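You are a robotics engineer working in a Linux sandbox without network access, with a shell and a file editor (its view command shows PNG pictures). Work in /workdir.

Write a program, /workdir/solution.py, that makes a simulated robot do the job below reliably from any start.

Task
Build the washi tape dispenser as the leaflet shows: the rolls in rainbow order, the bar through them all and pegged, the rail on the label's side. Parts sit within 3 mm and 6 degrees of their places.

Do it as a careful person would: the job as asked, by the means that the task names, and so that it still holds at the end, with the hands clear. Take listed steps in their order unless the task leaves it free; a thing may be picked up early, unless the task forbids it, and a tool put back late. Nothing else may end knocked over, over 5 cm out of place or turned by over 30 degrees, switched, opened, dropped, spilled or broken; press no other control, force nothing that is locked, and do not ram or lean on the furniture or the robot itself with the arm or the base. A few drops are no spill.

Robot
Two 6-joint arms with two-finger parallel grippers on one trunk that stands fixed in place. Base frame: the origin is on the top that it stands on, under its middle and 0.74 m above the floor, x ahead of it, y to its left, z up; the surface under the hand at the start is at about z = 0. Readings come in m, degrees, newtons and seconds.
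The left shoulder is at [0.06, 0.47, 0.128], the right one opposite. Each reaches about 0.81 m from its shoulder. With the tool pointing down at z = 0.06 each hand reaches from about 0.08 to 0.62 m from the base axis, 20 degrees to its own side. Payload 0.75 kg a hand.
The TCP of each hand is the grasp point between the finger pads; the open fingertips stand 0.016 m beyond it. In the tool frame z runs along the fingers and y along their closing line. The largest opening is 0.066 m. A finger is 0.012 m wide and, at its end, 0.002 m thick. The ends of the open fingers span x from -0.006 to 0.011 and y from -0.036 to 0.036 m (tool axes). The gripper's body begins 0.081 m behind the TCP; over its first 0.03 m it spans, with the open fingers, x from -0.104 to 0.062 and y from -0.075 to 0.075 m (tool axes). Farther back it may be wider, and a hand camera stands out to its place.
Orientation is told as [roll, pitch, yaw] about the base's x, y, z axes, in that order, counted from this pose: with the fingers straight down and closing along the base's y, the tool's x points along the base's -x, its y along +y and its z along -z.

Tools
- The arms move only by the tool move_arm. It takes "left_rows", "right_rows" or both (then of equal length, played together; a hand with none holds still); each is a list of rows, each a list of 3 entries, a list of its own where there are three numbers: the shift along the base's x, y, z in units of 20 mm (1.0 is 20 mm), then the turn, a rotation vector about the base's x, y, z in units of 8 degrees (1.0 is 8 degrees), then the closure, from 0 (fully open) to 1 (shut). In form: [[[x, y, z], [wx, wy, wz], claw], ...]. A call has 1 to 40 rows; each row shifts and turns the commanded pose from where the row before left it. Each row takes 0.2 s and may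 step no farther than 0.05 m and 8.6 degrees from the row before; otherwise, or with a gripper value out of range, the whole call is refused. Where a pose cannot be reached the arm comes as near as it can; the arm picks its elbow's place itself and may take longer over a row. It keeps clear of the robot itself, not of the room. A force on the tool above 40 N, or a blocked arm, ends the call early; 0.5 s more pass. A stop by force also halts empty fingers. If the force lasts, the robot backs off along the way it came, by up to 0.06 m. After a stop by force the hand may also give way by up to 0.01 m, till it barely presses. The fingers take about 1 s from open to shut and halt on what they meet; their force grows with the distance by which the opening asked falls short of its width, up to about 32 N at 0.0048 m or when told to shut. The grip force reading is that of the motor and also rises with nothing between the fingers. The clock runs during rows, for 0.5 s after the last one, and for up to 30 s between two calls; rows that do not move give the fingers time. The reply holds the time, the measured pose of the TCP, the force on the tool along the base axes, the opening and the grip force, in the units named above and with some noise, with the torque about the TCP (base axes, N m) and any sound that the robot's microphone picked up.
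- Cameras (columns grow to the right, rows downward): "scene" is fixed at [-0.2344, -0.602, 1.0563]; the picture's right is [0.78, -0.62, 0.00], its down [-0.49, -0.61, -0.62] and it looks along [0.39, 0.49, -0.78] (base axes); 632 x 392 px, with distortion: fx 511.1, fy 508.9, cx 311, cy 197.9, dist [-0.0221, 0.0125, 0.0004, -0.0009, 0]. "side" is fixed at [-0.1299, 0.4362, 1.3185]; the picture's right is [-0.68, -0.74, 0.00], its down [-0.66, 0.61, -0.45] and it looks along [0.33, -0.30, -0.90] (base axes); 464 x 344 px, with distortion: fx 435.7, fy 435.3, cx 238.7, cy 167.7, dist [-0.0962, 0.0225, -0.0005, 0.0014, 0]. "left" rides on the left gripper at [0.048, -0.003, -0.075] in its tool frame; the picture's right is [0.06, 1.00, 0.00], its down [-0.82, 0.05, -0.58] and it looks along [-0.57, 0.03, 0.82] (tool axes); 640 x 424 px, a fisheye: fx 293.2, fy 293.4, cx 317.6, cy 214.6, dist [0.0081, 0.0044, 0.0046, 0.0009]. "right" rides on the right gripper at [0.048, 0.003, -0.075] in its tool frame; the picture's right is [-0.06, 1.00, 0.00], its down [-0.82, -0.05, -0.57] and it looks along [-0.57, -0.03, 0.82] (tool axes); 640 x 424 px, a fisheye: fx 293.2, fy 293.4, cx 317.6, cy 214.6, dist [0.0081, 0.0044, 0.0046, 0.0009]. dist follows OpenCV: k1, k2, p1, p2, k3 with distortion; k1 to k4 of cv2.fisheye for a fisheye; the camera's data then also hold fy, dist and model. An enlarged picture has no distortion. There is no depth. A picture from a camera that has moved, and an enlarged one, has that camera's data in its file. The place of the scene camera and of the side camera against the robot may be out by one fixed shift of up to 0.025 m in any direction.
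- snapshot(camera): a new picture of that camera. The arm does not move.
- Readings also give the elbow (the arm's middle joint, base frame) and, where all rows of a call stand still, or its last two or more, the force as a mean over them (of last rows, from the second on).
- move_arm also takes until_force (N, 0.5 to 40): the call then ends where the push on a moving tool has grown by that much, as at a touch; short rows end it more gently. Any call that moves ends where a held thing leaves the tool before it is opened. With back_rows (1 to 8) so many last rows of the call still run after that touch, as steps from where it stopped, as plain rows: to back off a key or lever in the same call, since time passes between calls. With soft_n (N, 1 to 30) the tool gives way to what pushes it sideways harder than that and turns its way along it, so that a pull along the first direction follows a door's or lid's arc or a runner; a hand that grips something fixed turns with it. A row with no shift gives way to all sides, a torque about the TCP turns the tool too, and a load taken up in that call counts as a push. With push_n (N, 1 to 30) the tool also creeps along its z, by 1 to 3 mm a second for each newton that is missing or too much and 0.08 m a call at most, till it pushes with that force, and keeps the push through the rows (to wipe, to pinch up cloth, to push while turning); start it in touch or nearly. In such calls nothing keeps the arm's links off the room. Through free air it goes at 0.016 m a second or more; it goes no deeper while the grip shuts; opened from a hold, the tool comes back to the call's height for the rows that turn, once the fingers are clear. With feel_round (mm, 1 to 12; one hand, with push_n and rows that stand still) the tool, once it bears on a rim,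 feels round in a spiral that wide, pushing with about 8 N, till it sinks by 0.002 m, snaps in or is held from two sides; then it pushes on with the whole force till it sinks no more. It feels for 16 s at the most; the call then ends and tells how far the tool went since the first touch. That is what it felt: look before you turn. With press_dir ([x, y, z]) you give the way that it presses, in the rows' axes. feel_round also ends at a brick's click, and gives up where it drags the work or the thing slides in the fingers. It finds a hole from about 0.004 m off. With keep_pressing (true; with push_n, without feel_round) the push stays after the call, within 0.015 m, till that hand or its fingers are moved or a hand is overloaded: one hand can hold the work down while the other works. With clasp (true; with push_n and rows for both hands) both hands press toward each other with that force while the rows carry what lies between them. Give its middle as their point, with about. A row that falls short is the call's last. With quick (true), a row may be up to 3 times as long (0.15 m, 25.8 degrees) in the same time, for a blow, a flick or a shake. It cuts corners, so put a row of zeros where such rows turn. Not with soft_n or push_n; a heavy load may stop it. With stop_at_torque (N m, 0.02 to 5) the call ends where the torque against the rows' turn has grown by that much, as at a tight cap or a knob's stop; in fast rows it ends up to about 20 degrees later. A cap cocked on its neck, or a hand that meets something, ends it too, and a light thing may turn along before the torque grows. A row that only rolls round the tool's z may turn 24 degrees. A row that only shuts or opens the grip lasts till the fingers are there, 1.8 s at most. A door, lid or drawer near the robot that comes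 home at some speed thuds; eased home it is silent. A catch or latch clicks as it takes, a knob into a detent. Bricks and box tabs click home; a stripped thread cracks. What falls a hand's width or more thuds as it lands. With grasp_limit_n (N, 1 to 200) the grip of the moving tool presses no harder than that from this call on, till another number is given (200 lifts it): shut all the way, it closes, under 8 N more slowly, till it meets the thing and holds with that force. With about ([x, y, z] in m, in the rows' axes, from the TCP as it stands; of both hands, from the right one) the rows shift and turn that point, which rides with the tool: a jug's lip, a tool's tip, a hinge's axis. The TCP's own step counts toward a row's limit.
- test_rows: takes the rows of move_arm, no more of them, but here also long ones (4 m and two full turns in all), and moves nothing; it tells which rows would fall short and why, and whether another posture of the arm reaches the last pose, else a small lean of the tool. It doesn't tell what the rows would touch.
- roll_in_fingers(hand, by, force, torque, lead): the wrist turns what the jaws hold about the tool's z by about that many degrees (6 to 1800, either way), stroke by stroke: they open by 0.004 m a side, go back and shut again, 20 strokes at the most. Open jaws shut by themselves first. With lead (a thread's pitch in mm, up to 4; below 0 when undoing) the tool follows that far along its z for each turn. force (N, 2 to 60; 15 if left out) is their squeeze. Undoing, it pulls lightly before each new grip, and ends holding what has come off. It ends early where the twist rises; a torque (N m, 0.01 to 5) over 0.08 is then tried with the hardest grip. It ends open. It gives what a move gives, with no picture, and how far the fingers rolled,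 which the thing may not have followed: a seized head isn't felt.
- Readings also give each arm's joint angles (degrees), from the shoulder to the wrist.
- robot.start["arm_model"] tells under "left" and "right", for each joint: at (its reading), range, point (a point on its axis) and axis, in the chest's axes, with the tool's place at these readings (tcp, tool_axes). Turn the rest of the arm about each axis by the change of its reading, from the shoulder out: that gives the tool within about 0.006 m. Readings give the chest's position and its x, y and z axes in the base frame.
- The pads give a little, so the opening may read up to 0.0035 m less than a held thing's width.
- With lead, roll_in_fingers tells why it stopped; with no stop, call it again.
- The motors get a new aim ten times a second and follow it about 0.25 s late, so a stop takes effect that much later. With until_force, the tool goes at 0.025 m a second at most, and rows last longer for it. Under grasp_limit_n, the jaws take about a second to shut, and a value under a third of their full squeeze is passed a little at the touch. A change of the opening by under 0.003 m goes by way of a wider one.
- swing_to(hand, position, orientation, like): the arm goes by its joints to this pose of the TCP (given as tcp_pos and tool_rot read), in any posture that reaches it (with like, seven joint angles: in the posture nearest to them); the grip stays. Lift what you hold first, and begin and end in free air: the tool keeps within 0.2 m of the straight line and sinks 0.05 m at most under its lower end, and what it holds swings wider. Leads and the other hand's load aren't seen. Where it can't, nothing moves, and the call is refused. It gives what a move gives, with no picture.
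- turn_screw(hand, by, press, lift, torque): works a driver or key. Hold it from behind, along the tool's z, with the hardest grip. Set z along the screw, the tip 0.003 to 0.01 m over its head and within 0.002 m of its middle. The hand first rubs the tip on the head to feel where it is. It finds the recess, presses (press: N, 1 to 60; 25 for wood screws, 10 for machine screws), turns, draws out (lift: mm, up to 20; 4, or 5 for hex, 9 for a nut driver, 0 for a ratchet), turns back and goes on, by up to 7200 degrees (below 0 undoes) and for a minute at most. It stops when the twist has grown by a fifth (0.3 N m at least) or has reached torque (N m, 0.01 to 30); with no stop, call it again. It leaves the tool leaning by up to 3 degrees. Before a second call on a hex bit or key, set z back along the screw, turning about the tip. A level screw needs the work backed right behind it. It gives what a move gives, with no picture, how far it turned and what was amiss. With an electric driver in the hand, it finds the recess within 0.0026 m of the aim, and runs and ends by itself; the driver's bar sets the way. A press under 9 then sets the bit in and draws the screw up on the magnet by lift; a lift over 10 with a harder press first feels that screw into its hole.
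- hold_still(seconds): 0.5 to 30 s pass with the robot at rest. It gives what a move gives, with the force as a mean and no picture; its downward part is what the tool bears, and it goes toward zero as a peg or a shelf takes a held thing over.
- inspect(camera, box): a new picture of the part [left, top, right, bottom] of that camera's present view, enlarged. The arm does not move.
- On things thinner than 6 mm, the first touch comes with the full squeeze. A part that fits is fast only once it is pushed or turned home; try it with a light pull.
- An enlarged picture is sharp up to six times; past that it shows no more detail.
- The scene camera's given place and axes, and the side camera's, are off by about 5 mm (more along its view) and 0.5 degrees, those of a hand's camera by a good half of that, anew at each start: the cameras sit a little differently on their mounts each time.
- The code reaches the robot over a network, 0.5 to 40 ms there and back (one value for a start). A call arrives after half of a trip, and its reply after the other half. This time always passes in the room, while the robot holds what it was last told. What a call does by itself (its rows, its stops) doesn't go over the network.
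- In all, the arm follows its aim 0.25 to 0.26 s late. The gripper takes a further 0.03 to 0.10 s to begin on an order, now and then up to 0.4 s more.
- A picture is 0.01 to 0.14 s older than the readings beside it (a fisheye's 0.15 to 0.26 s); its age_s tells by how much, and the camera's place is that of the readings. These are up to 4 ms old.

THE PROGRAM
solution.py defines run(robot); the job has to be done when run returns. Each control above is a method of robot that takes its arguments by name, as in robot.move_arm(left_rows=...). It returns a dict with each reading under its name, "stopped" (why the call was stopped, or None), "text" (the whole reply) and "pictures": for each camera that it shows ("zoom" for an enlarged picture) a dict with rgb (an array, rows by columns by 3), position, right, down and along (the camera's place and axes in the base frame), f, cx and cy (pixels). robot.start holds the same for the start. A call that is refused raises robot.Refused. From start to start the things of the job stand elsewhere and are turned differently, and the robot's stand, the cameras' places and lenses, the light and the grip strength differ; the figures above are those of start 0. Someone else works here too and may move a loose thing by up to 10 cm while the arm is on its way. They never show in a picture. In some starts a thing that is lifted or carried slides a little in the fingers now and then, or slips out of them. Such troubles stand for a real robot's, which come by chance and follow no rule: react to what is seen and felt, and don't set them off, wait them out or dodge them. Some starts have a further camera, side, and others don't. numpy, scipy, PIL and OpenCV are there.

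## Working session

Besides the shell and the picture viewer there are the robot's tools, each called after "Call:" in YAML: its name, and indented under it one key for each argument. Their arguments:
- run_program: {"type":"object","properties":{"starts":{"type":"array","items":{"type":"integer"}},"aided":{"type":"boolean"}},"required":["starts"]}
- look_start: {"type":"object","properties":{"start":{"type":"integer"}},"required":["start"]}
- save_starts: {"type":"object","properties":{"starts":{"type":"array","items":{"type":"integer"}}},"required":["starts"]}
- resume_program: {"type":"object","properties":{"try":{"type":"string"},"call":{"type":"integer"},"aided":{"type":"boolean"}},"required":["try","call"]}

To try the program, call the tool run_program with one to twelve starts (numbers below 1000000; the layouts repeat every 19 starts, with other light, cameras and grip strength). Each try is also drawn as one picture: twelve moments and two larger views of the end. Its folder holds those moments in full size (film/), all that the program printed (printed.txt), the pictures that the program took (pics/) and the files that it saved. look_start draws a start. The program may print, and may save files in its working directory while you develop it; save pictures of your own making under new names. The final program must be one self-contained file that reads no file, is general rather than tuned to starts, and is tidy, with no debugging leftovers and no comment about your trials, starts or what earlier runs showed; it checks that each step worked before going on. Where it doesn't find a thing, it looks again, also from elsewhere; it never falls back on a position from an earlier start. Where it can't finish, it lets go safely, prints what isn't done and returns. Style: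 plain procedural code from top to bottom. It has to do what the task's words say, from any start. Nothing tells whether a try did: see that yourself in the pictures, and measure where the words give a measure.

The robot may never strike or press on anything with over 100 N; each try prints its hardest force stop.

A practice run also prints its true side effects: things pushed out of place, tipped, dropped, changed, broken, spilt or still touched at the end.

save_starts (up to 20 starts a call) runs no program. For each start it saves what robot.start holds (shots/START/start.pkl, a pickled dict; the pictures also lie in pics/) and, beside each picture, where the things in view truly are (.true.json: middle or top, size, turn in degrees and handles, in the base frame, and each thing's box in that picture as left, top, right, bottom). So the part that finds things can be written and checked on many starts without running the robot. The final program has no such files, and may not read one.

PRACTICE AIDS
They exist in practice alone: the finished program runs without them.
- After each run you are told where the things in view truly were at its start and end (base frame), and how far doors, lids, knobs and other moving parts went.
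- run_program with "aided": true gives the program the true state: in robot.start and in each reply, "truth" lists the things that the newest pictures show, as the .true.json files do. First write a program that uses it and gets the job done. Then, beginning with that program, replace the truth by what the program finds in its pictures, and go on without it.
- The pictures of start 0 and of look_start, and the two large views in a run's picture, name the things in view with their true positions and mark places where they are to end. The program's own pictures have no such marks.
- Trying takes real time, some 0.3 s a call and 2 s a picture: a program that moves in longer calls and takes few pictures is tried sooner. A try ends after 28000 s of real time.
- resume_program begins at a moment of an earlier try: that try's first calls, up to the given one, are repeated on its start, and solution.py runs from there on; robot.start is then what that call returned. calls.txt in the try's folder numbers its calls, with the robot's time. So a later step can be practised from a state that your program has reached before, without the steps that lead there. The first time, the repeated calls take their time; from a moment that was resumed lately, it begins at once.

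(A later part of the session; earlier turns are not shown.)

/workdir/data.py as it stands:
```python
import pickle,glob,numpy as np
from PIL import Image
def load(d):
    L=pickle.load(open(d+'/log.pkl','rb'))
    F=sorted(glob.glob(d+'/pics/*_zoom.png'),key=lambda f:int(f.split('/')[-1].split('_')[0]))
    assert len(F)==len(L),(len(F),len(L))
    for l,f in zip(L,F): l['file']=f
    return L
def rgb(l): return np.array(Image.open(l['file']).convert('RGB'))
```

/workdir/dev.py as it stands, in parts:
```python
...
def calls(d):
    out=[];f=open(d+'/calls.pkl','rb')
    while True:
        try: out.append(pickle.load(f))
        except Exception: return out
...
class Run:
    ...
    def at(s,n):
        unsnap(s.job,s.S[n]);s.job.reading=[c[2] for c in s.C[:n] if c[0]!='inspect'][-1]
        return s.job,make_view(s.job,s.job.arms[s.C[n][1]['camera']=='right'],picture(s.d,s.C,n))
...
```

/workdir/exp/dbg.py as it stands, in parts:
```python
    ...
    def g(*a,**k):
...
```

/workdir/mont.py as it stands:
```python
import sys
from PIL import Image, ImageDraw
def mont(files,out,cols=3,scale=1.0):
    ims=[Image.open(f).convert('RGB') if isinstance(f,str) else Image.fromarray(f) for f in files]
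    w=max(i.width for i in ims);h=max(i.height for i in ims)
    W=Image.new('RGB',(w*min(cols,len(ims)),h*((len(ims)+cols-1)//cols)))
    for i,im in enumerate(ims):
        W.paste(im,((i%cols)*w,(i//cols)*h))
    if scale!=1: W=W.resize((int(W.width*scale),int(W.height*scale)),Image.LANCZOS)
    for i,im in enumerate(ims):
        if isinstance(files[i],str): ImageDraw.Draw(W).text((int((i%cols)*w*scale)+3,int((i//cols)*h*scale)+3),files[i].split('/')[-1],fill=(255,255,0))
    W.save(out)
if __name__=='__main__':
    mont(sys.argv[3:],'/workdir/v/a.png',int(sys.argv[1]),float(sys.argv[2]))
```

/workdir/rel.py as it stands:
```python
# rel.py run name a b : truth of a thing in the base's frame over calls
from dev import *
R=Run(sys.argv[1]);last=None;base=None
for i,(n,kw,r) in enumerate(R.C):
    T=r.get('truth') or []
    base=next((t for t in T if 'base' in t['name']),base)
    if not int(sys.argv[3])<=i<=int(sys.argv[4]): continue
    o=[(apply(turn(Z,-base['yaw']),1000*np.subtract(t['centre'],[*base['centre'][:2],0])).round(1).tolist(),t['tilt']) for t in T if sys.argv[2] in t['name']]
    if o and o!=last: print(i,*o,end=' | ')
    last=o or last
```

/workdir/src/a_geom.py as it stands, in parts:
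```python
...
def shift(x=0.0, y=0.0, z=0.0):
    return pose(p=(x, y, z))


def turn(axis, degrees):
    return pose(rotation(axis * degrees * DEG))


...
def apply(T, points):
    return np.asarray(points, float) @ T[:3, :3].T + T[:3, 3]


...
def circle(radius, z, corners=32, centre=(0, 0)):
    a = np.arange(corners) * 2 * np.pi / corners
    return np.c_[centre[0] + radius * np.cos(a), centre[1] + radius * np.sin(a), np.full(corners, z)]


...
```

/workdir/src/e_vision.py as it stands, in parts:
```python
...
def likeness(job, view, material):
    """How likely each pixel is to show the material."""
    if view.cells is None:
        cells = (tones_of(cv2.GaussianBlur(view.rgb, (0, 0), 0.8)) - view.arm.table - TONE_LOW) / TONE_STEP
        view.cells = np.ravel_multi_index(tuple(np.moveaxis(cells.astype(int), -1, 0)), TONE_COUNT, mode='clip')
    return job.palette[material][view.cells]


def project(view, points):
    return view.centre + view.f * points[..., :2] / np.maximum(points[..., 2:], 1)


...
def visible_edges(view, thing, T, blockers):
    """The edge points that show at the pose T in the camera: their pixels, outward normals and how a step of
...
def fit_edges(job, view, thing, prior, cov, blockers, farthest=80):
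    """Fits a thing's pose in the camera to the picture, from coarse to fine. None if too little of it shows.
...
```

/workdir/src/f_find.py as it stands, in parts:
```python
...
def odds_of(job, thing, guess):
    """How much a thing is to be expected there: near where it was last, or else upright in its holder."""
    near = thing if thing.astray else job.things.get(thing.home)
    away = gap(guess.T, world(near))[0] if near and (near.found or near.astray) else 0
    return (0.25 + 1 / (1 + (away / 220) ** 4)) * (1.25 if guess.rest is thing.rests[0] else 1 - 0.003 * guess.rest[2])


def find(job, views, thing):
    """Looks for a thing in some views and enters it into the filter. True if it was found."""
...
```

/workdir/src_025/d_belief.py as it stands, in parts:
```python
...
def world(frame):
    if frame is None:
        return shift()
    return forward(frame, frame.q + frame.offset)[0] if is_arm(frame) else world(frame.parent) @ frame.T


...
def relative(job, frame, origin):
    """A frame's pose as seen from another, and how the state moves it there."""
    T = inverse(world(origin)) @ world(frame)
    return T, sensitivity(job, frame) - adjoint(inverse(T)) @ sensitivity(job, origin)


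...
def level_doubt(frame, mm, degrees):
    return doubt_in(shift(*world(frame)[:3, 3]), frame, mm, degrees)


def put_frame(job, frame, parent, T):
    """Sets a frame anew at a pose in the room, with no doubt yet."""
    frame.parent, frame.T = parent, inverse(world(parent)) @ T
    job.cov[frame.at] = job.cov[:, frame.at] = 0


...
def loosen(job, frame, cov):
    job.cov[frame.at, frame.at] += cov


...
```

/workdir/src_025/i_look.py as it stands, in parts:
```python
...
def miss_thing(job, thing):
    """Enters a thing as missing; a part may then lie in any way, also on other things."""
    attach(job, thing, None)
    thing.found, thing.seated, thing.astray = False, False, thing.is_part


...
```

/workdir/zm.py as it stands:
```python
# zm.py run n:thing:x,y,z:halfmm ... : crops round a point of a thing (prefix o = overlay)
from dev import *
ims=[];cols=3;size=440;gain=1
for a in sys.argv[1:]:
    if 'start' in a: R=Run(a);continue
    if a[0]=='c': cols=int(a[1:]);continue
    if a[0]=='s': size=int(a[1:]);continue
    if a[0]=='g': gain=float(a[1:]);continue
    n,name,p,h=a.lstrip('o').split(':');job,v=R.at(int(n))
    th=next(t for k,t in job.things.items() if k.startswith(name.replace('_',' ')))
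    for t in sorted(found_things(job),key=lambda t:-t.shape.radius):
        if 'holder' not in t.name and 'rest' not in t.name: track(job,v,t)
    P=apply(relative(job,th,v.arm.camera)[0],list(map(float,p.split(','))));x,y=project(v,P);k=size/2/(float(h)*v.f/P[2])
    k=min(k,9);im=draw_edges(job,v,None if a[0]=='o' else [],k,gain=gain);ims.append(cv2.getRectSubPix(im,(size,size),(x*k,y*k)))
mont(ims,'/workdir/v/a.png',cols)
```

View /workdir/v/a.png

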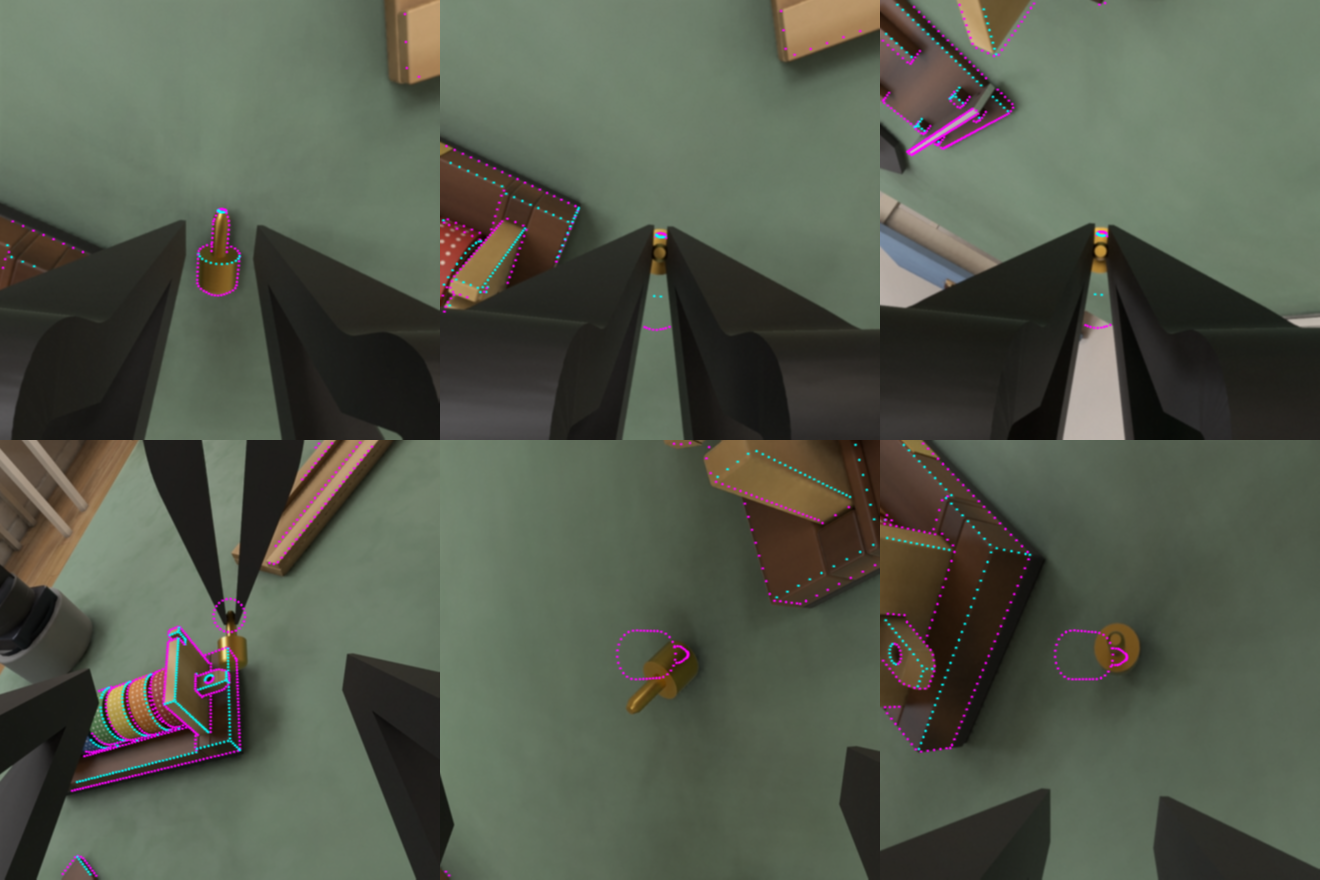

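```bash
cd /workdir && sed -n '/^def rival_fits/,$p' src/f_find.py; python3 ed.py slacks_of fit_edges
```

```text
def rival_fits(job, view, thing):
    """Fits of a thing as it is believed to lie and turned in each way that looks nearly the same."""
    T, H = relative(job, thing, view.arm.camera)
    cov, blockers = H @ job.cov @ H.T + spread(0.3, 0.2), blockers_of(job, view, thing)
    return [fit_edges(job, view, thing, T @ twin, adjoint(inverse(twin)) @ cov @ adjoint(inverse(twin)).T, blockers)
            for twin in [shift(), *thing.twins]]


def turn_over(job, thing, twin):
    """Renames a thing's axes without changing what is known of its pose."""
    A = adjoint(inverse(twin))
    thing.T = thing.T @ twin
    job.cov[thing.at] = A @ job.cov[thing.at]
    job.cov[:, thing.at] = job.cov[:, thing.at] @ A.T


def choose_twin(job, views, thing):
    """Settles which way round a nearly symmetric thing lies. Says whether that is sure."""
    votes = np.r_[8.0 * thing.top_only, np.zeros(len(thing.twins))]
    for view in views if thing.twins else []:
        recall(job, view)
        if is_good(track(job, view, thing)):
            fits = rival_fits(job, view, thing)
            if all(fits):
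                votes += [fit.evidence for fit in fits]
    turn_over(job, thing, [shift(), *thing.twins][np.argmax(votes)])
    return len(votes) < 3 or np.ptp(np.sort(votes)[-2:]) > 15


MAP_CELL, MAP_CORNER, MAP_SIZE = 1.5, np.array([-120.0, -690.0]), (534, 830)


def on_table(view, image, beyond):
    """An image of a view thrown onto the table top, as a map."""
    T = inverse(world(view.arm.camera)) @ shift(*MAP_CORNER)
    K = np.array([[view.f, 0, view.centre[0]], [0, view.f, view.centre[1]], [0, 0, 1]])
    warp = K @ T[:3, [0, 1, 3]] * [MAP_CELL, MAP_CELL, 1]
    flat = cv2.warpPerspective(image, warp, MAP_SIZE, flags=cv2.INTER_LINEAR | cv2.WARP_INVERSE_MAP, borderValue=beyond)
    depth = warp[2, 0] * np.arange(MAP_SIZE[0]) + warp[2, 1] * np.arange(MAP_SIZE[1])[:, None] + warp[2, 2]
    return np.where((depth > 0) & (depth < 600), flat, np.float32(beyond))


def covered_by(view, bodies, margin):
    """The pixels of a view that a list of (shape, pose in the room) covers."""
    mask, to_camera = np.zeros(view.rgb.shape[:2], np.uint8), inverse(world(view.arm.camera))
    for shape, T in bodies:
        for corners in shape.solids:
            points = apply(to_camera @ T, corners)
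            front, back = points[points[:, 2] > 5], points[points[:, 2] <= 5, None]
            if len(front):
                cuts = front + (back - front) * (front[:, 2:] - 5) / (front[:, 2:] - back[..., 2:])
                pixels = project(view, np.vstack([front, *cuts]))
                cv2.fillConvexPoly(mask, cv2.convexHull(pixels.round().astype(np.int32)), 1)
    return cv2.dilate(mask, np.ones((2 * margin + 1,) * 2)) > 0


def stencil(thing, T, eye):
    """A thing's shadow on the table from the eye, as a filter for the map: its area counts, a rim round it
    counts against. Also gives where the filter's corner lies."""
    solids = [apply(T, corners) for corners in thing.shape.solids]
    if thing.top_only:
        top = max(corners[:, 2].max() for corners in solids)
        solids = [corners[corners[:, 2] > top - 1] for corners in solids if corners[:, 2].max() > top - 1]
    holes = [apply(T, corners) for corners, normal in thing.shape.outlines
             if T[:3, :3] @ normal @ (eye - apply(T, corners[0])) > 0]
    shadows = [(eye + (corners - eye) * eye[2] / (eye[2] - corners[:, 2:]))[:, :2] for corners in solids + holes]
    rim = 3 + int(thing.shape.radius / 30)
    corner = np.vstack(shadows).min(0) - rim * MAP_CELL
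    mask = np.zeros(((np.vstack(shadows).max(0) - corner) / MAP_CELL + rim + 2).astype(int)[::-1], np.float32)
    for k, shadow in enumerate(shadows):
        cells = ((shadow - corner) / MAP_CELL).round().astype(np.int32)
        cv2.fillConvexPoly(mask, cv2.convexHull(cells), int(k < len(solids)))
    ring = cv2.dilate(mask, np.ones((2 * rim + 1,) * 2)) - cv2.dilate(mask, np.ones((3, 3)))
    return mask / mask.sum() - ring / ring.sum(), corner


def best_place(flat, box, thing, T, eye):
    """Slides a thing over a box (left, top, width, height) of a map. Returns the best score and that pose."""
    weights, corner = stencil(thing, T, eye)
    size = np.array(weights.shape[::-1])
    extra = np.maximum(size - box[2:], size // 4) + 2
    middle = box[:2] + (box[2:] - 1) / 2
    window = cv2.getRectSubPix(flat, tuple((box[2:] + 2 * extra).tolist()), tuple(middle.tolist()))
    _, score, _, at = cv2.minMaxLoc(cv2.matchTemplate(window, weights, cv2.TM_CCORR))
    moved = MAP_CORNER + MAP_CELL * (box[:2] - extra + at) - corner
    return score, shift(*moved * (1 - apply(T, thing.shape.middle)[2] / eye[2])) @ T


def guesses(job, view, thing):
    """Where a view has patches of the thing's colour and outline that no known thing accounts for."""
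    mix_ups = [{thing.material}, {'brass', 'yellow'}, {'brass', 'orange'}]
    own, others = likeness(job, view, thing.material), [each for each in found_things(job) if each is not thing]
    alike = [(each.shape, world(each)) for each in others if {each.material, thing.material} in mix_ups]
    for arm in job.arms:
        alike += fingers_at(world(arm.tool), arm.width) + [(PALM, world(arm.tool))] * (arm is not view.arm)
    hidden = covered_by(view, alike, 3) | covered_by(view, job.fixtures.values(), 20 if thing.top_only else 5)
    own = np.where(hidden, np.float32(0), own)
    hidden |= covered_by(view, [(each.shape, world(each)) for each in others], 0)
    flat, eye = on_table(view, np.maximum(own, np.float32(0.35) * hidden), 0.35), world(view.arm.camera)[:3, 3]
    patches = cv2.morphologyEx(np.uint8(flat > 0.55), cv2.MORPH_CLOSE, np.ones((5, 5)))
    _, _, boxes, middles = cv2.connectedComponentsWithStats(patches)
    least = 0.2 * np.prod(np.sort(thing.shape.high - thing.shape.low)[[0, 2]]) / MAP_CELL ** 2
    largest = [k for k in 1 + np.argsort(-boxes[1:, 4])[:4] if boxes[k, 4] > least]
    for k, rest, height in itertools.product(largest, thing.rests, (0, 36) if thing.astray else [0]):
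        spot = MAP_CORNER + MAP_CELL * middles[k]
        spot += (eye[:2] - spot) * (height + apply(rest[0], thing.shape.middle)[2]) / eye[2]
        tries = [best_place(flat, boxes[k, :4], thing, shift(*spot, height) @ turn(Z, yaw) @ rest[0], eye)
                 for yaw in np.arange(0, thing.yaws, np.clip(400 / thing.shape.radius, 4, 20))]
        score, T = max(tries, key=lambda each: each[0])
        if not height or clearance([(thing.shape, T)], obstacles(job, thing)) < 12:
            yield Record(score=score, T=T, view=view, rest=rest, outline=2 * thing.shape.radius)


def assume(job, views, thing, guess):
    """Enters a thing where a guess has it and fits it to all views. Returns how well they bear it out."""
    recall(job, guess.view)
    thing.astray = thing.astray and clearance([(thing.shape, guess.T)], obstacles(job, thing)) < 25
    height, tilt = np.maximum(guess.rest[1:], (15, 10)) if thing.astray else guess.rest[1:]
    put_frame(job, thing, None, guess.T)
    loosen(job, thing, level_doubt(thing, (0, 0, height), (tilt, tilt, 0)))
    T, H = relative(job, thing, guess.view.arm.camera)
    toward, ranging = unit(inverse(T)[:3, 3]), np.eye(6)
    ranging[:3, :3] = np.outer(toward, guess.T[2, :3]) / (toward @ guess.T[2, :3])
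    cov = (ranging @ H @ job.cov @ H.T @ ranging.T
           + level_doubt(thing, (3, 3, 0), (0, 0, np.clip(500 / thing.shape.radius, 4, 20))))
    fit = fit_edges(job, guess.view, thing, T, cov, blockers_of(job, guess.view, thing))
    if not is_good(fit) or fit.length < guess.outline or fit.colour < 0.45 or fit.contrast < 0.1:
        return 0
    loosen(job, thing, level_doubt(thing, (60, 60, 0), (0, 0, 20)))
    absorb(job, H, fit, thing.rough)
    evidence = fit.evidence
    for view in sorted(views, key=lambda view: (view.arm is not guess.view.arm,
                                                np.abs(np.subtract(view.joints, guess.view.joints)).sum())):
        recall(job, view)
        fit = track(job, view, thing) if view is not guess.view else None
        evidence += fit.evidence if fit else 0
    double = any(each.shape is thing.shape and gap(world(each), world(thing))[0] < 0.5 * thing.shape.radius
                 for each in found_things(job))
    return 0 if double else evidence


def odds_of(job, thing, guess):
    """How much a thing is to be expected there: near where it was last, or else upright in its holder."""
    near = thing if thing.astray else job.things.get(thing.home)
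    away = gap(guess.T, world(near))[0] if near and (near.found or near.astray) else 0
    return (0.25 + 1 / (1 + (away / 220) ** 4)) * (1.25 if guess.rest is thing.rests[0] else 1 - 0.003 * guess.rest[2])


def find(job, views, thing):
    """Looks for a thing in some views and enters it into the filter. True if it was found."""
    tries = []
    for view in views:
        recall(job, view)
        tries += [guess for guess in guesses(job, view, thing) if guess.score > 0.3]
    tries = sorted(tries, key=lambda guess: -guess.score * odds_of(job, thing, guess))
    tries = tries[:3 + (2 + thing.astray) * len(thing.rests)]
    if thing.astray:
        tries += [Record(T=T, view=view, rest=thing.rests[0], outline=min(2 * thing.shape.radius, 50))
                  for T in (world(thing), world(job.things['base']) @ thing.seat) for view in views]
    before = best = saved_belief(job)
    most = thing.shape.radius / 2
    for guess in tries:
        evidence = odds_of(job, thing, guess) * assume(job, views, thing, guess)
        if evidence > most:
            most, best = evidence, saved_belief(job)
        restore_belief(job, before)
    restore_belief(job, best)
    thing.found, thing.known = best is not before, False
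    if thing.found:
        choose_twin(job, views, thing)
    take_reading(job, job.reading)
    return thing.found


def find_leaflet(job, views):
    """The leaflet stands where no view shows the table."""
    table = 0
    for view in views:
        recall(job, view)
        table = np.maximum(table, on_table(view, cv2.blur(likeness(job, view, 'table'), (5, 5)), 0))
    leaflet, far_side = Record(shape=LEAFLET, top_only=False), np.array([320, 60, 214, 700])
    _, T = max((best_place(1 - table, far_side, leaflet, turn(Z, yaw), 1e6 * Z) for yaw in range(-126, -50, 4)),
               key=lambda each: each[0])
    job.fixtures['leaflet'] = (LEAFLET, T)
    take_reading(job, job.reading)
def slacks_of(job, thing):
    """How far a thing may have shifted unseen: as a rule, and at the worst."""
    for arm in job.arms:
        if thing.parent is arm.tool:
            pads = world(arm.tool) @ PADS
            return [doubt_in(pads, thing, (0.4, 0.05, 0.4), (0.3, 0.8, 0.2)),
                    doubt_in(pads, thing, (4, 0.3, 4), (2, 9, 2))]
    if thing.seated:
        return [0.1 * thing.play, thing.play]
    swing = np.degrees(4 / thing.shape.radius)
    if thing.parent is not None:
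        return [spread(0.3, 0.1 * swing), spread(3, swing)]
    return [level_doubt(thing, (0.2, 0.2, 0.02), (0.02, 0.02, 0.12)),
            spread(5, swing) if thing.astray else level_doubt(thing, (5, 5, 0.1), (0.1, 0.1, swing))]

def fit_edges(job, view, thing, prior, cov, blockers, farthest=80):
    """Fits a thing's pose in the camera to the picture, from coarse to fine. None if too little of it shows.
    Blur and rounded edges swell or shrink an outline, so that is fitted too, lest it be taken for distance."""
    like, T = likeness(job, view, thing.material), prior
    cov = cov + spread(0.02, 0.02)
    firmness, reach = block_diag(np.linalg.inv(cov), SWELL ** -2), None
    for stage in range(6):
        edges = visible_edges(view, thing, T, blockers)
        if edges.length[edges.outline].sum() < 12:
            return None
        widest = 3 * np.sqrt(np.sum(edges.J @ cov * edges.J, 1).max())
        reach = int(np.clip(widest, 5, farthest)) if stage == 0 else max(reach // 3, 3)
        at, weight = edge_matches(view, edges, reach, like)
        noise, J = np.hypot(0.5, 0.12 * edges.scale), np.c_[edges.J, edges.outline * edges.scale]
        gone, step = np.r_[step_of(inverse(prior) @ T), 0], np.zeros(7)
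        if stage == 0 and reach > 6:
            step[:6] = best_start(edges, at, weight, cov, reach / 8)
        for blur in np.geomspace(reach / 4, reach / 12, 6):
            sigma = np.hypot(noise, blur)[:, None]
            miss = at - (J @ step)[:, None]
            share = weight * np.exp(-0.5 * (miss / sigma) ** 2)
            share /= share.sum(1, keepdims=True) + 0.06
            trust = share * (edges.length / 4)[:, None] / np.minimum(sigma, 3) ** 2
            information = (J.T * trust.sum(1)) @ J
            pull = J.T @ np.sum(trust * miss, 1) + information @ (gone + step)
            step = np.linalg.solve(information + firmness, pull) - gone
        T = prior @ nudge((gone + step)[:6])
        if reach == 3:
            break
    rim, met = edges.length * edges.outline, share.sum(1)
    inside, outside = sample(like, edges.pixels[:, None] + edges.normals[:, None] * np.array([[-2.5], [3]])).T
    free = np.c_[np.eye(6), -information[:6, 6] / (information[6, 6] + (SWELL * edges.scale.mean()) ** -2)]
    free *= min(1, edges.scale.mean() / 3) ** 2
    return Record(T=T, information=free @ information[:, :6], pull=free @ pull, length=rim.sum(),
                  strain=(gone + step)[:6] @ firmness[:6, :6] @ (gone + step)[:6], support=rim @ met / rim.sum(),
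                  colour=rim @ inside / rim.sum(), contrast=rim @ (inside - outside) / rim.sum(),
                  evidence=edges.length @ (met - 0.5) + rim @ (inside - 0.5))
```

```bash
cd /workdir && cat > t_fd.py <<'E'
from dev import *
R=Run(sys.argv[1]);ns=list(map(int,sys.argv[3:]));V=[]
for n in ns: job,v=R.at(n);v.n=n;V.append(v)
th=job.things[sys.argv[2]];miss_thing(job,th)
_a=assume
def assume(job,views,thing,g):
    r=_a(job,views,thing,g);print(g.view.n,'%.2f'%getattr(g,'score',0),g.T[:3,3],g.T[:3,2],'odds %.2f'%odds_of(job,thing,g),'ev %.1f'%r,world(thing)[:3,3],world(thing)[:3,2]);return r
print(find(job,V,th),world(th)[:3,3],world(th)[:3,2])
E
./py t_fd.py 025_start93 'first peg' 525 528;  ./py t_fd.py 025_start93 'first peg' 531 534; ./py zm.py c4 s330 025_start93 "o525:first peg:0,0,0:40" "o528:first peg:0,0,0:40"
```

```text
True [302.05  -0.65  13.87] [-0.02  0.    1.  ]
True [307.8    4.39   6.42] [-0.75 -0.65 -0.13]
```

View /workdir/v/a.png

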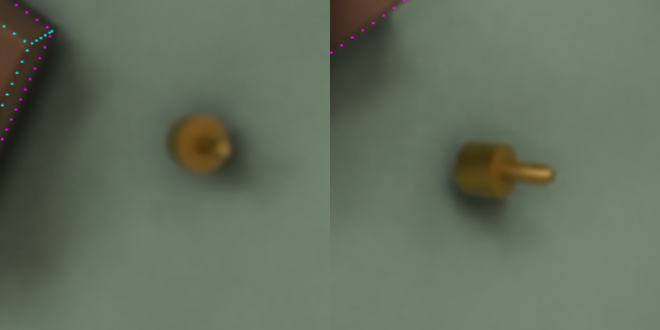

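```bash
cd /workdir && sed -i 's/^print(find/import dev;dev.assume=assume\nprint(find/' t_fd.py && ./py t_fd.py 025_start93 'first peg' 525 528;  ./py t_fd.py 025_start93 'first peg' 531 534; python3 ed.py edge_matches visible_edges likeness make_palette
```

```text
528 0.63 [304.82   6.02   6.5 ] [-0.17 -0.98  0.  ] odds 1.56 ev 37.1 [304.29   5.9    6.49] [-0.25 -0.97  0.01]
528 0.73 [303.27   1.05  13.  ] [ 0.  0. -1.] odds 1.24 ev 54.4 [303.1    0.47  12.97] [-0.01 -0.04 -1.  ]
528 0.66 [302.59  -3.19  14.  ] [0. 0. 1.] odds 1.24 ev 58.3 [301.99   3.62  13.93] [-0.01  0.03  1.  ]
525 0.60 [303.21  -0.17  13.  ] [ 0.  0. -1.] odds 1.24 ev 57.6 [302.92   0.39  13.  ] [ 0.01 -0.03 -1.  ]
525 0.46 [308.27  -1.09   6.5 ] [-1.  0.  0.] odds 1.56 ev 0.0 [308.27  -1.09   6.5 ] [-1.  0.  0.]
525 0.56 [301.03   4.42  14.  ] [0. 0. 1.] odds 1.24 ev 61.0 [302.05  -0.65  13.87] [-0.02  0.    1.  ]
525 0.00 [300.88  -4.05  23.9 ] [ 0.49 -0.87  0.03] odds 1.56 ev 0.0 [300.88  -4.05  23.9 ] [ 0.49 -0.87  0.03]
528 0.00 [300.88  -4.05  23.9 ] [ 0.49 -0.87  0.03] odds 1.56 ev -3.5 [303.72  -0.84  23.88] [-0.24 -0.97  0.02]
525 0.00 [271.14 -54.9   41.24] [-0. -0.  1.] odds 1.56 ev 0.0 [271.14 -54.9   41.24] [-0. -0.  1.]
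528 0.00 [271.14 -54.9   41.24] [-0. -0.  1.] odds 1.56 ev 0.0 [271.14 -54.9   41.24] [-0. -0.  1.]
True [302.05  -0.65  13.87] [-0.02  0.    1.  ]
531 0.77 [308.24   4.43   6.5 ] [-0.77 -0.64  0.  ] odds 1.56 ev 30.6 [307.8    4.39   6.42] [-0.75 -0.65 -0.13]
534 0.47 [298.21  -3.19   6.5 ] [0.77 0.64 0.  ] odds 1.56 ev 0.0 [298.21  -3.19   6.5 ] [0.77 0.64 0.  ]
531 0.58 [294.14   0.44  14.  ] [0. 0. 1.] odds 1.24 ev 0.0 [294.14   0.44  14.  ] [0. 0. 1.]
531 0.58 [301.76   1.91  13.  ] [ 0.  0. -1.] odds 1.24 ev 0.0 [301.76   1.91  13.  ] [ 0.  0. -1.]
534 0.51 [302.46   1.06  13.  ] [ 0.  0. -1.] odds 1.24 ev 0.0 [302.46   1.06  13.  ] [ 0.  0. -1.]
534 0.45 [307.13   7.82  14.  ] [0. 0. 1.] odds 1.24 ev 0.0 [307.13   7.82  14.  ] [0. 0. 1.]
531 0.00 [301.95  -3.42  13.95] [-0.01  0.    1.  ] odds 1.56 ev 0.0 [301.95  -3.42  13.95] [-0.01  0.    1.  ]
534 0.00 [301.95  -3.42  13.95] [-0.01  0.    1.  ] odds 1.56 ev 0.0 [301.95  -3.42  13.95] [-0.01  0.    1.  ]
531 0.00 [270.71 -54.73  41.23] [-0. -0.  1.] odds 1.56 ev 0.0 [270.71 -54.73  41.23] [-0. -0.  1.]
534 0.00 [270.71 -54.73  41.23] [-0. -0.  1.] odds 1.56 ev 0.0 [270.71 -54.73  41.23] [-0. -0.  1.]
True [307.8    4.39   6.42] [-0.75 -0.65 -0.13]
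def edge_matches(view, edges, reach, like):
    """For each edge point the best four steps in the picture along its normal: their offsets and weights."""
    offsets = np.arange(-reach - 3, reach + 4.0)
    pixels = edges.pixels[:, None] + edges.normals[:, None] * offsets[:, None]
    profile = np.sqrt(sum(sample(view.rgb, pixels + k * edges.along[:, None]) for k in (-1.5, 0, 1.5)) / 3 + 10)
    change = profile[:, 2:] - profile[:, :-2]
    grey = change.mean(2)
    steep = np.sqrt(grey ** 2 + 3 * np.sum((change - grey[..., None]) ** 2, 2))
    before, here, after = steep[:, 1:-3], steep[:, 2:-2], steep[:, 3:-1]
    at = offsets[3:-3] + np.clip(0.5 * (before - after) / np.minimum(before - 2 * here + after, -1e-6), -0.5, 0.5)
    own = sample(like, pixels)
    inside, outside = own[:, :-6], own[:, 6:]
    weight = ((here >= before) & (here > after)) * np.clip((here - 0.1) / 0.4, 0, 1)
    weight *= np.where(edges.outline[:, None], (0.1 + 0.9 * inside) * (1 - 0.65 * outside),
                       0.3 * np.minimum(inside, outside))
    best = np.argsort(-weight, 1)[:, :4]
    return np.take_along_axis(at, best, 1), np.take_along_axis(weight, best, 1)

def visible_edges(view, thing, T, blockers):
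    """The edge points that show at the pose T in the camera: their pixels, outward normals and how a step of
    the pose moves them. Of some things only the top counts, as their sides lie in shade or mirror what is near."""
    rows, eye = thing.shape.edges, inverse(T)[:3, 3]
    fronts = [np.sum((eye - rows[:, :3]) * rows[:, k:k + 3], 1) > 0 for k in (6, 9)]
    if thing.top_only:
        up = (world(view.arm.camera) @ T)[2, :3]
        fronts = [front & (rows[:, k:k + 3] @ up > 0.6) for front, k in zip(fronts, (6, 9))]
    outline = fronts[0] != fronts[1]
    points = apply(T, rows[:, :3])
    shown = (outline | fronts[0] & (np.sum(rows[:, 6:9] * rows[:, 9:12], 1) < 0.6)) & in_frame(view, points, 4)
    shown[shown] = ~hidden_by(thing.shape, eye, rows[shown, :3])
    shown[shown] = unblocked(points[shown], blockers)
    rows, points = rows[shown], points[shown]
    pixels = project(view, points)
    along = unit(project(view, points + 0.1 * rows[:, 3:6] @ T[:3, :3].T) - pixels)
    normals = np.c_[along[:, 1], -along[:, 0]]
    front, back = (np.where(fronts[k][shown, None], rows[:, 6:9], rows[:, 9:12]) for k in (0, 1))
    outward = unit(back - front * np.sum(front * back, 1, keepdims=True))
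    normals[np.sum((project(view, points + 0.1 * outward @ T[:3, :3].T) - pixels) * normals, 1) < 0] *= -1
    scale = view.f / points[:, 2]
    slope = scale[:, None] * np.c_[normals, -np.sum(normals * points[:, :2], 1) / points[:, 2]] @ T[:3, :3]
    length = rows[:, 12] * np.linalg.norm(np.cross(rows[:, 3:6], unit(eye - rows[:, :3])), axis=1)
    return Record(pixels=pixels, normals=normals, along=along, outline=outline[shown], scale=scale, length=length,
                  J=np.c_[slope, np.cross(rows[:, :3], slope)])

def likeness(job, view, material):
    """How likely each pixel is to show the material."""
    if view.cells is None:
        cells = (tones_of(cv2.GaussianBlur(view.rgb, (0, 0), 0.8)) - view.arm.table - TONE_LOW) / TONE_STEP
        view.cells = np.ravel_multi_index(tuple(np.moveaxis(cells.astype(int), -1, 0)), TONE_COUNT, mode='clip')
    return job.palette[material][view.cells]

def make_palette():
    """For each material, a table of how likely each tone is to be of it."""
    tones = TONE_LOW + TONE_STEP * (np.indices(TONE_COUNT).reshape(3, -1).T + 0.5)
    density = {name: (1 + np.sum(((tones - mean) / deviation) ** 2, 1) / 8) ** -5.5 / np.prod(deviation)
               for name, (mean, deviation) in MATERIALS.items()}
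    total = sum(density.values()) + 0.3
    alike = {'brass': density['yellow'] + 0.8 * density['orange'], 'yellow': density['brass'],
             'orange': 0.8 * density['brass']}
    return {name: (density[name] / (total - alike.get(name, 0))).astype(np.float32) for name in density}
```

```bash
cd /workdir && cat > t_f2.py <<'E'
from dev import *
R=Run('025_start93');ims=[]
for n in (525,528,531,534,547,550):
    job,v=R.at(n);th=job.things['first peg']
    put_frame(job,th,None,shift(302.9,0.4,13)@turn(Y,180));loosen(job,th,level_doubt(th,(1.5,1.5,.5),(1,1,0)))
    T,H=relative(job,th,v.arm.camera);f=fit_edges(job,v,th,T,H@job.cov@H.T,[])
    print(n,'s%.2f c%.2f con%.2f L%.0f ev%.1f'%(f.support,f.colour,f.contrast,f.length,f.evidence))
    e=visible_edges(v,th,f.T,[]);c=project(v,apply(f.T,[0,0,0]));r=int(22*v.f/f.T[2,3]);x,y=c.astype(int)-r;S=220/r/2*1.0
    for src in (v.rgb,255*likeness(job,v,'brass')[...,None].repeat(3,2)):
        im=cv2.resize(np.uint8(np.clip(src[y:y+2*r,x:x+2*r],0,255)),(220,220),interpolation=cv2.INTER_CUBIC)
        for u,s in zip(e.pixels,e.outline): cv2.circle(im,tuple(np.round(((u-(x,y)+.5)*S-.5)*16).astype(int).tolist()),10,(255,0,255) if s else (0,255,255),-1,cv2.LINE_AA,4)
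        ims.append(im)
Image.fromarray(np.vstack([np.hstack(ims[0::2]),np.hstack(ims[1::2])])).save('v/a.png')
E
./py t_f2.py
```

```text
525 s0.55 c0.73 con0.63 L59 ev5.8
528 s0.85 c0.95 con0.79 L59 ev36.1
531 s0.30 c0.55 con0.31 L66 ev-17.6
534 s0.38 c0.43 con0.38 L65 ev-21.6
547 s0.29 c0.57 con0.29 L66 ev-17.8
550 s0.35 c0.40 con0.23 L66 ev-25.5
```

View /workdir/v/a.png

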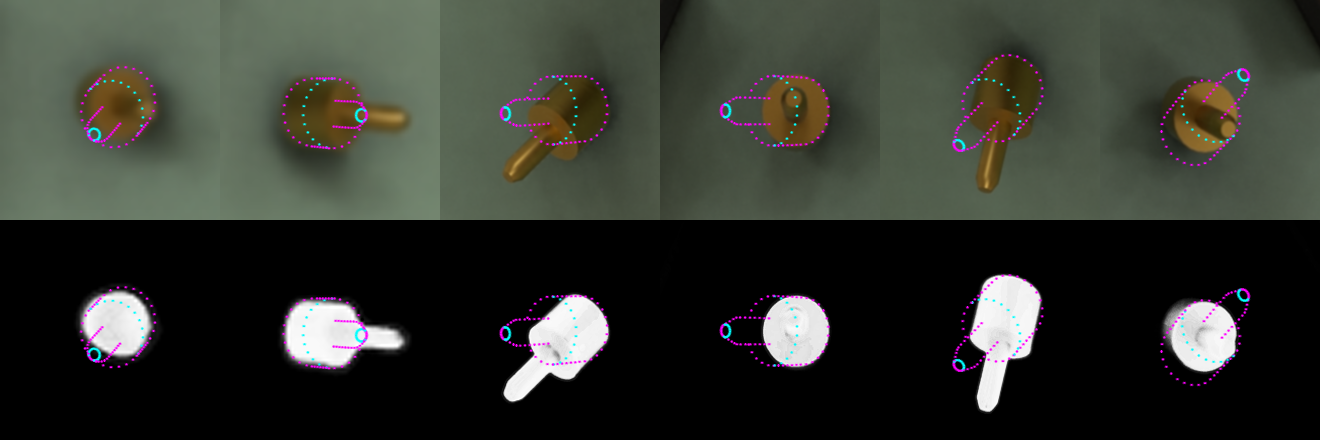

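```bash
cd /workdir && ./py rel.py 025_start93 peg 495 540 2>&1 | tr '|' '\n' | cut -c1-120 | tail -14; cat > t_pt.py <<'E'
from dev import *
import collections
for d in sorted(glob.glob('runs/02[0-5]_*')):
    try: C=calls(d)
    except Exception: continue
    K=collections.Counter()
    for n,kw,r in C:
        for t in r.get('truth') or []:
            if 'peg' in t['name'] and t['centre'][2]<0.02: K[round(t['tilt']/3)*3,t['centre'][2]]+=1
    o={k:v for k,v in K.items() if v>3 and abs(k[0]-90)>4}
    if o: print(d,o)
E
./py t_pt.py
```

```text
495 ([13.0, -370.9, 6.0], 90) ([-110.1, -59.0, 6.0], 90) 
 502 ([13.0, -370.9, 6.0], 90) ([-111.4, -59.6, 6.0], 89) 
 503 ([13.0, -370.9, 6.0], 90) ([-110.3, -62.2, 59.0], 153) 
 504 ([13.0, -370.9, 6.0], 90) ([-111.3, -61.8, 60.0], 153) 
 506 ([13.0, -370.9, 6.0], 90) ([-123.7, 38.1, 104.0], 109) 
 509 ([13.0, -370.9, 6.0], 90) ([-124.1, 37.2, 102.0], 109) 
 513 ([13.0, -370.9, 6.0], 90) ([-124.1, 37.2, 101.0], 109) 
 515 ([13.0, -370.9, 6.0], 90) ([-279.7, -492.1, 207.0], 150) 
 519 ([13.0, -370.9, 6.0], 90) ([-123.1, -43.0, 63.0], 153) 
 520 ([13.0, -370.9, 6.0], 90) ([-125.5, -41.0, 13.0], 160) 
 521 ([13.0, -370.9, 6.0], 90) ([-129.9, -41.3, 13.0], 144) 
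 522 ([13.0, -370.9, 6.0], 90) ([-130.3, -42.3, 13.0], 144) 
 
runs/024_start73 {(0, 0.014): 1292}
runs/025_start92 {(0, 0.014): 1306}
runs/025_start93 {(144, 0.013): 84}
```

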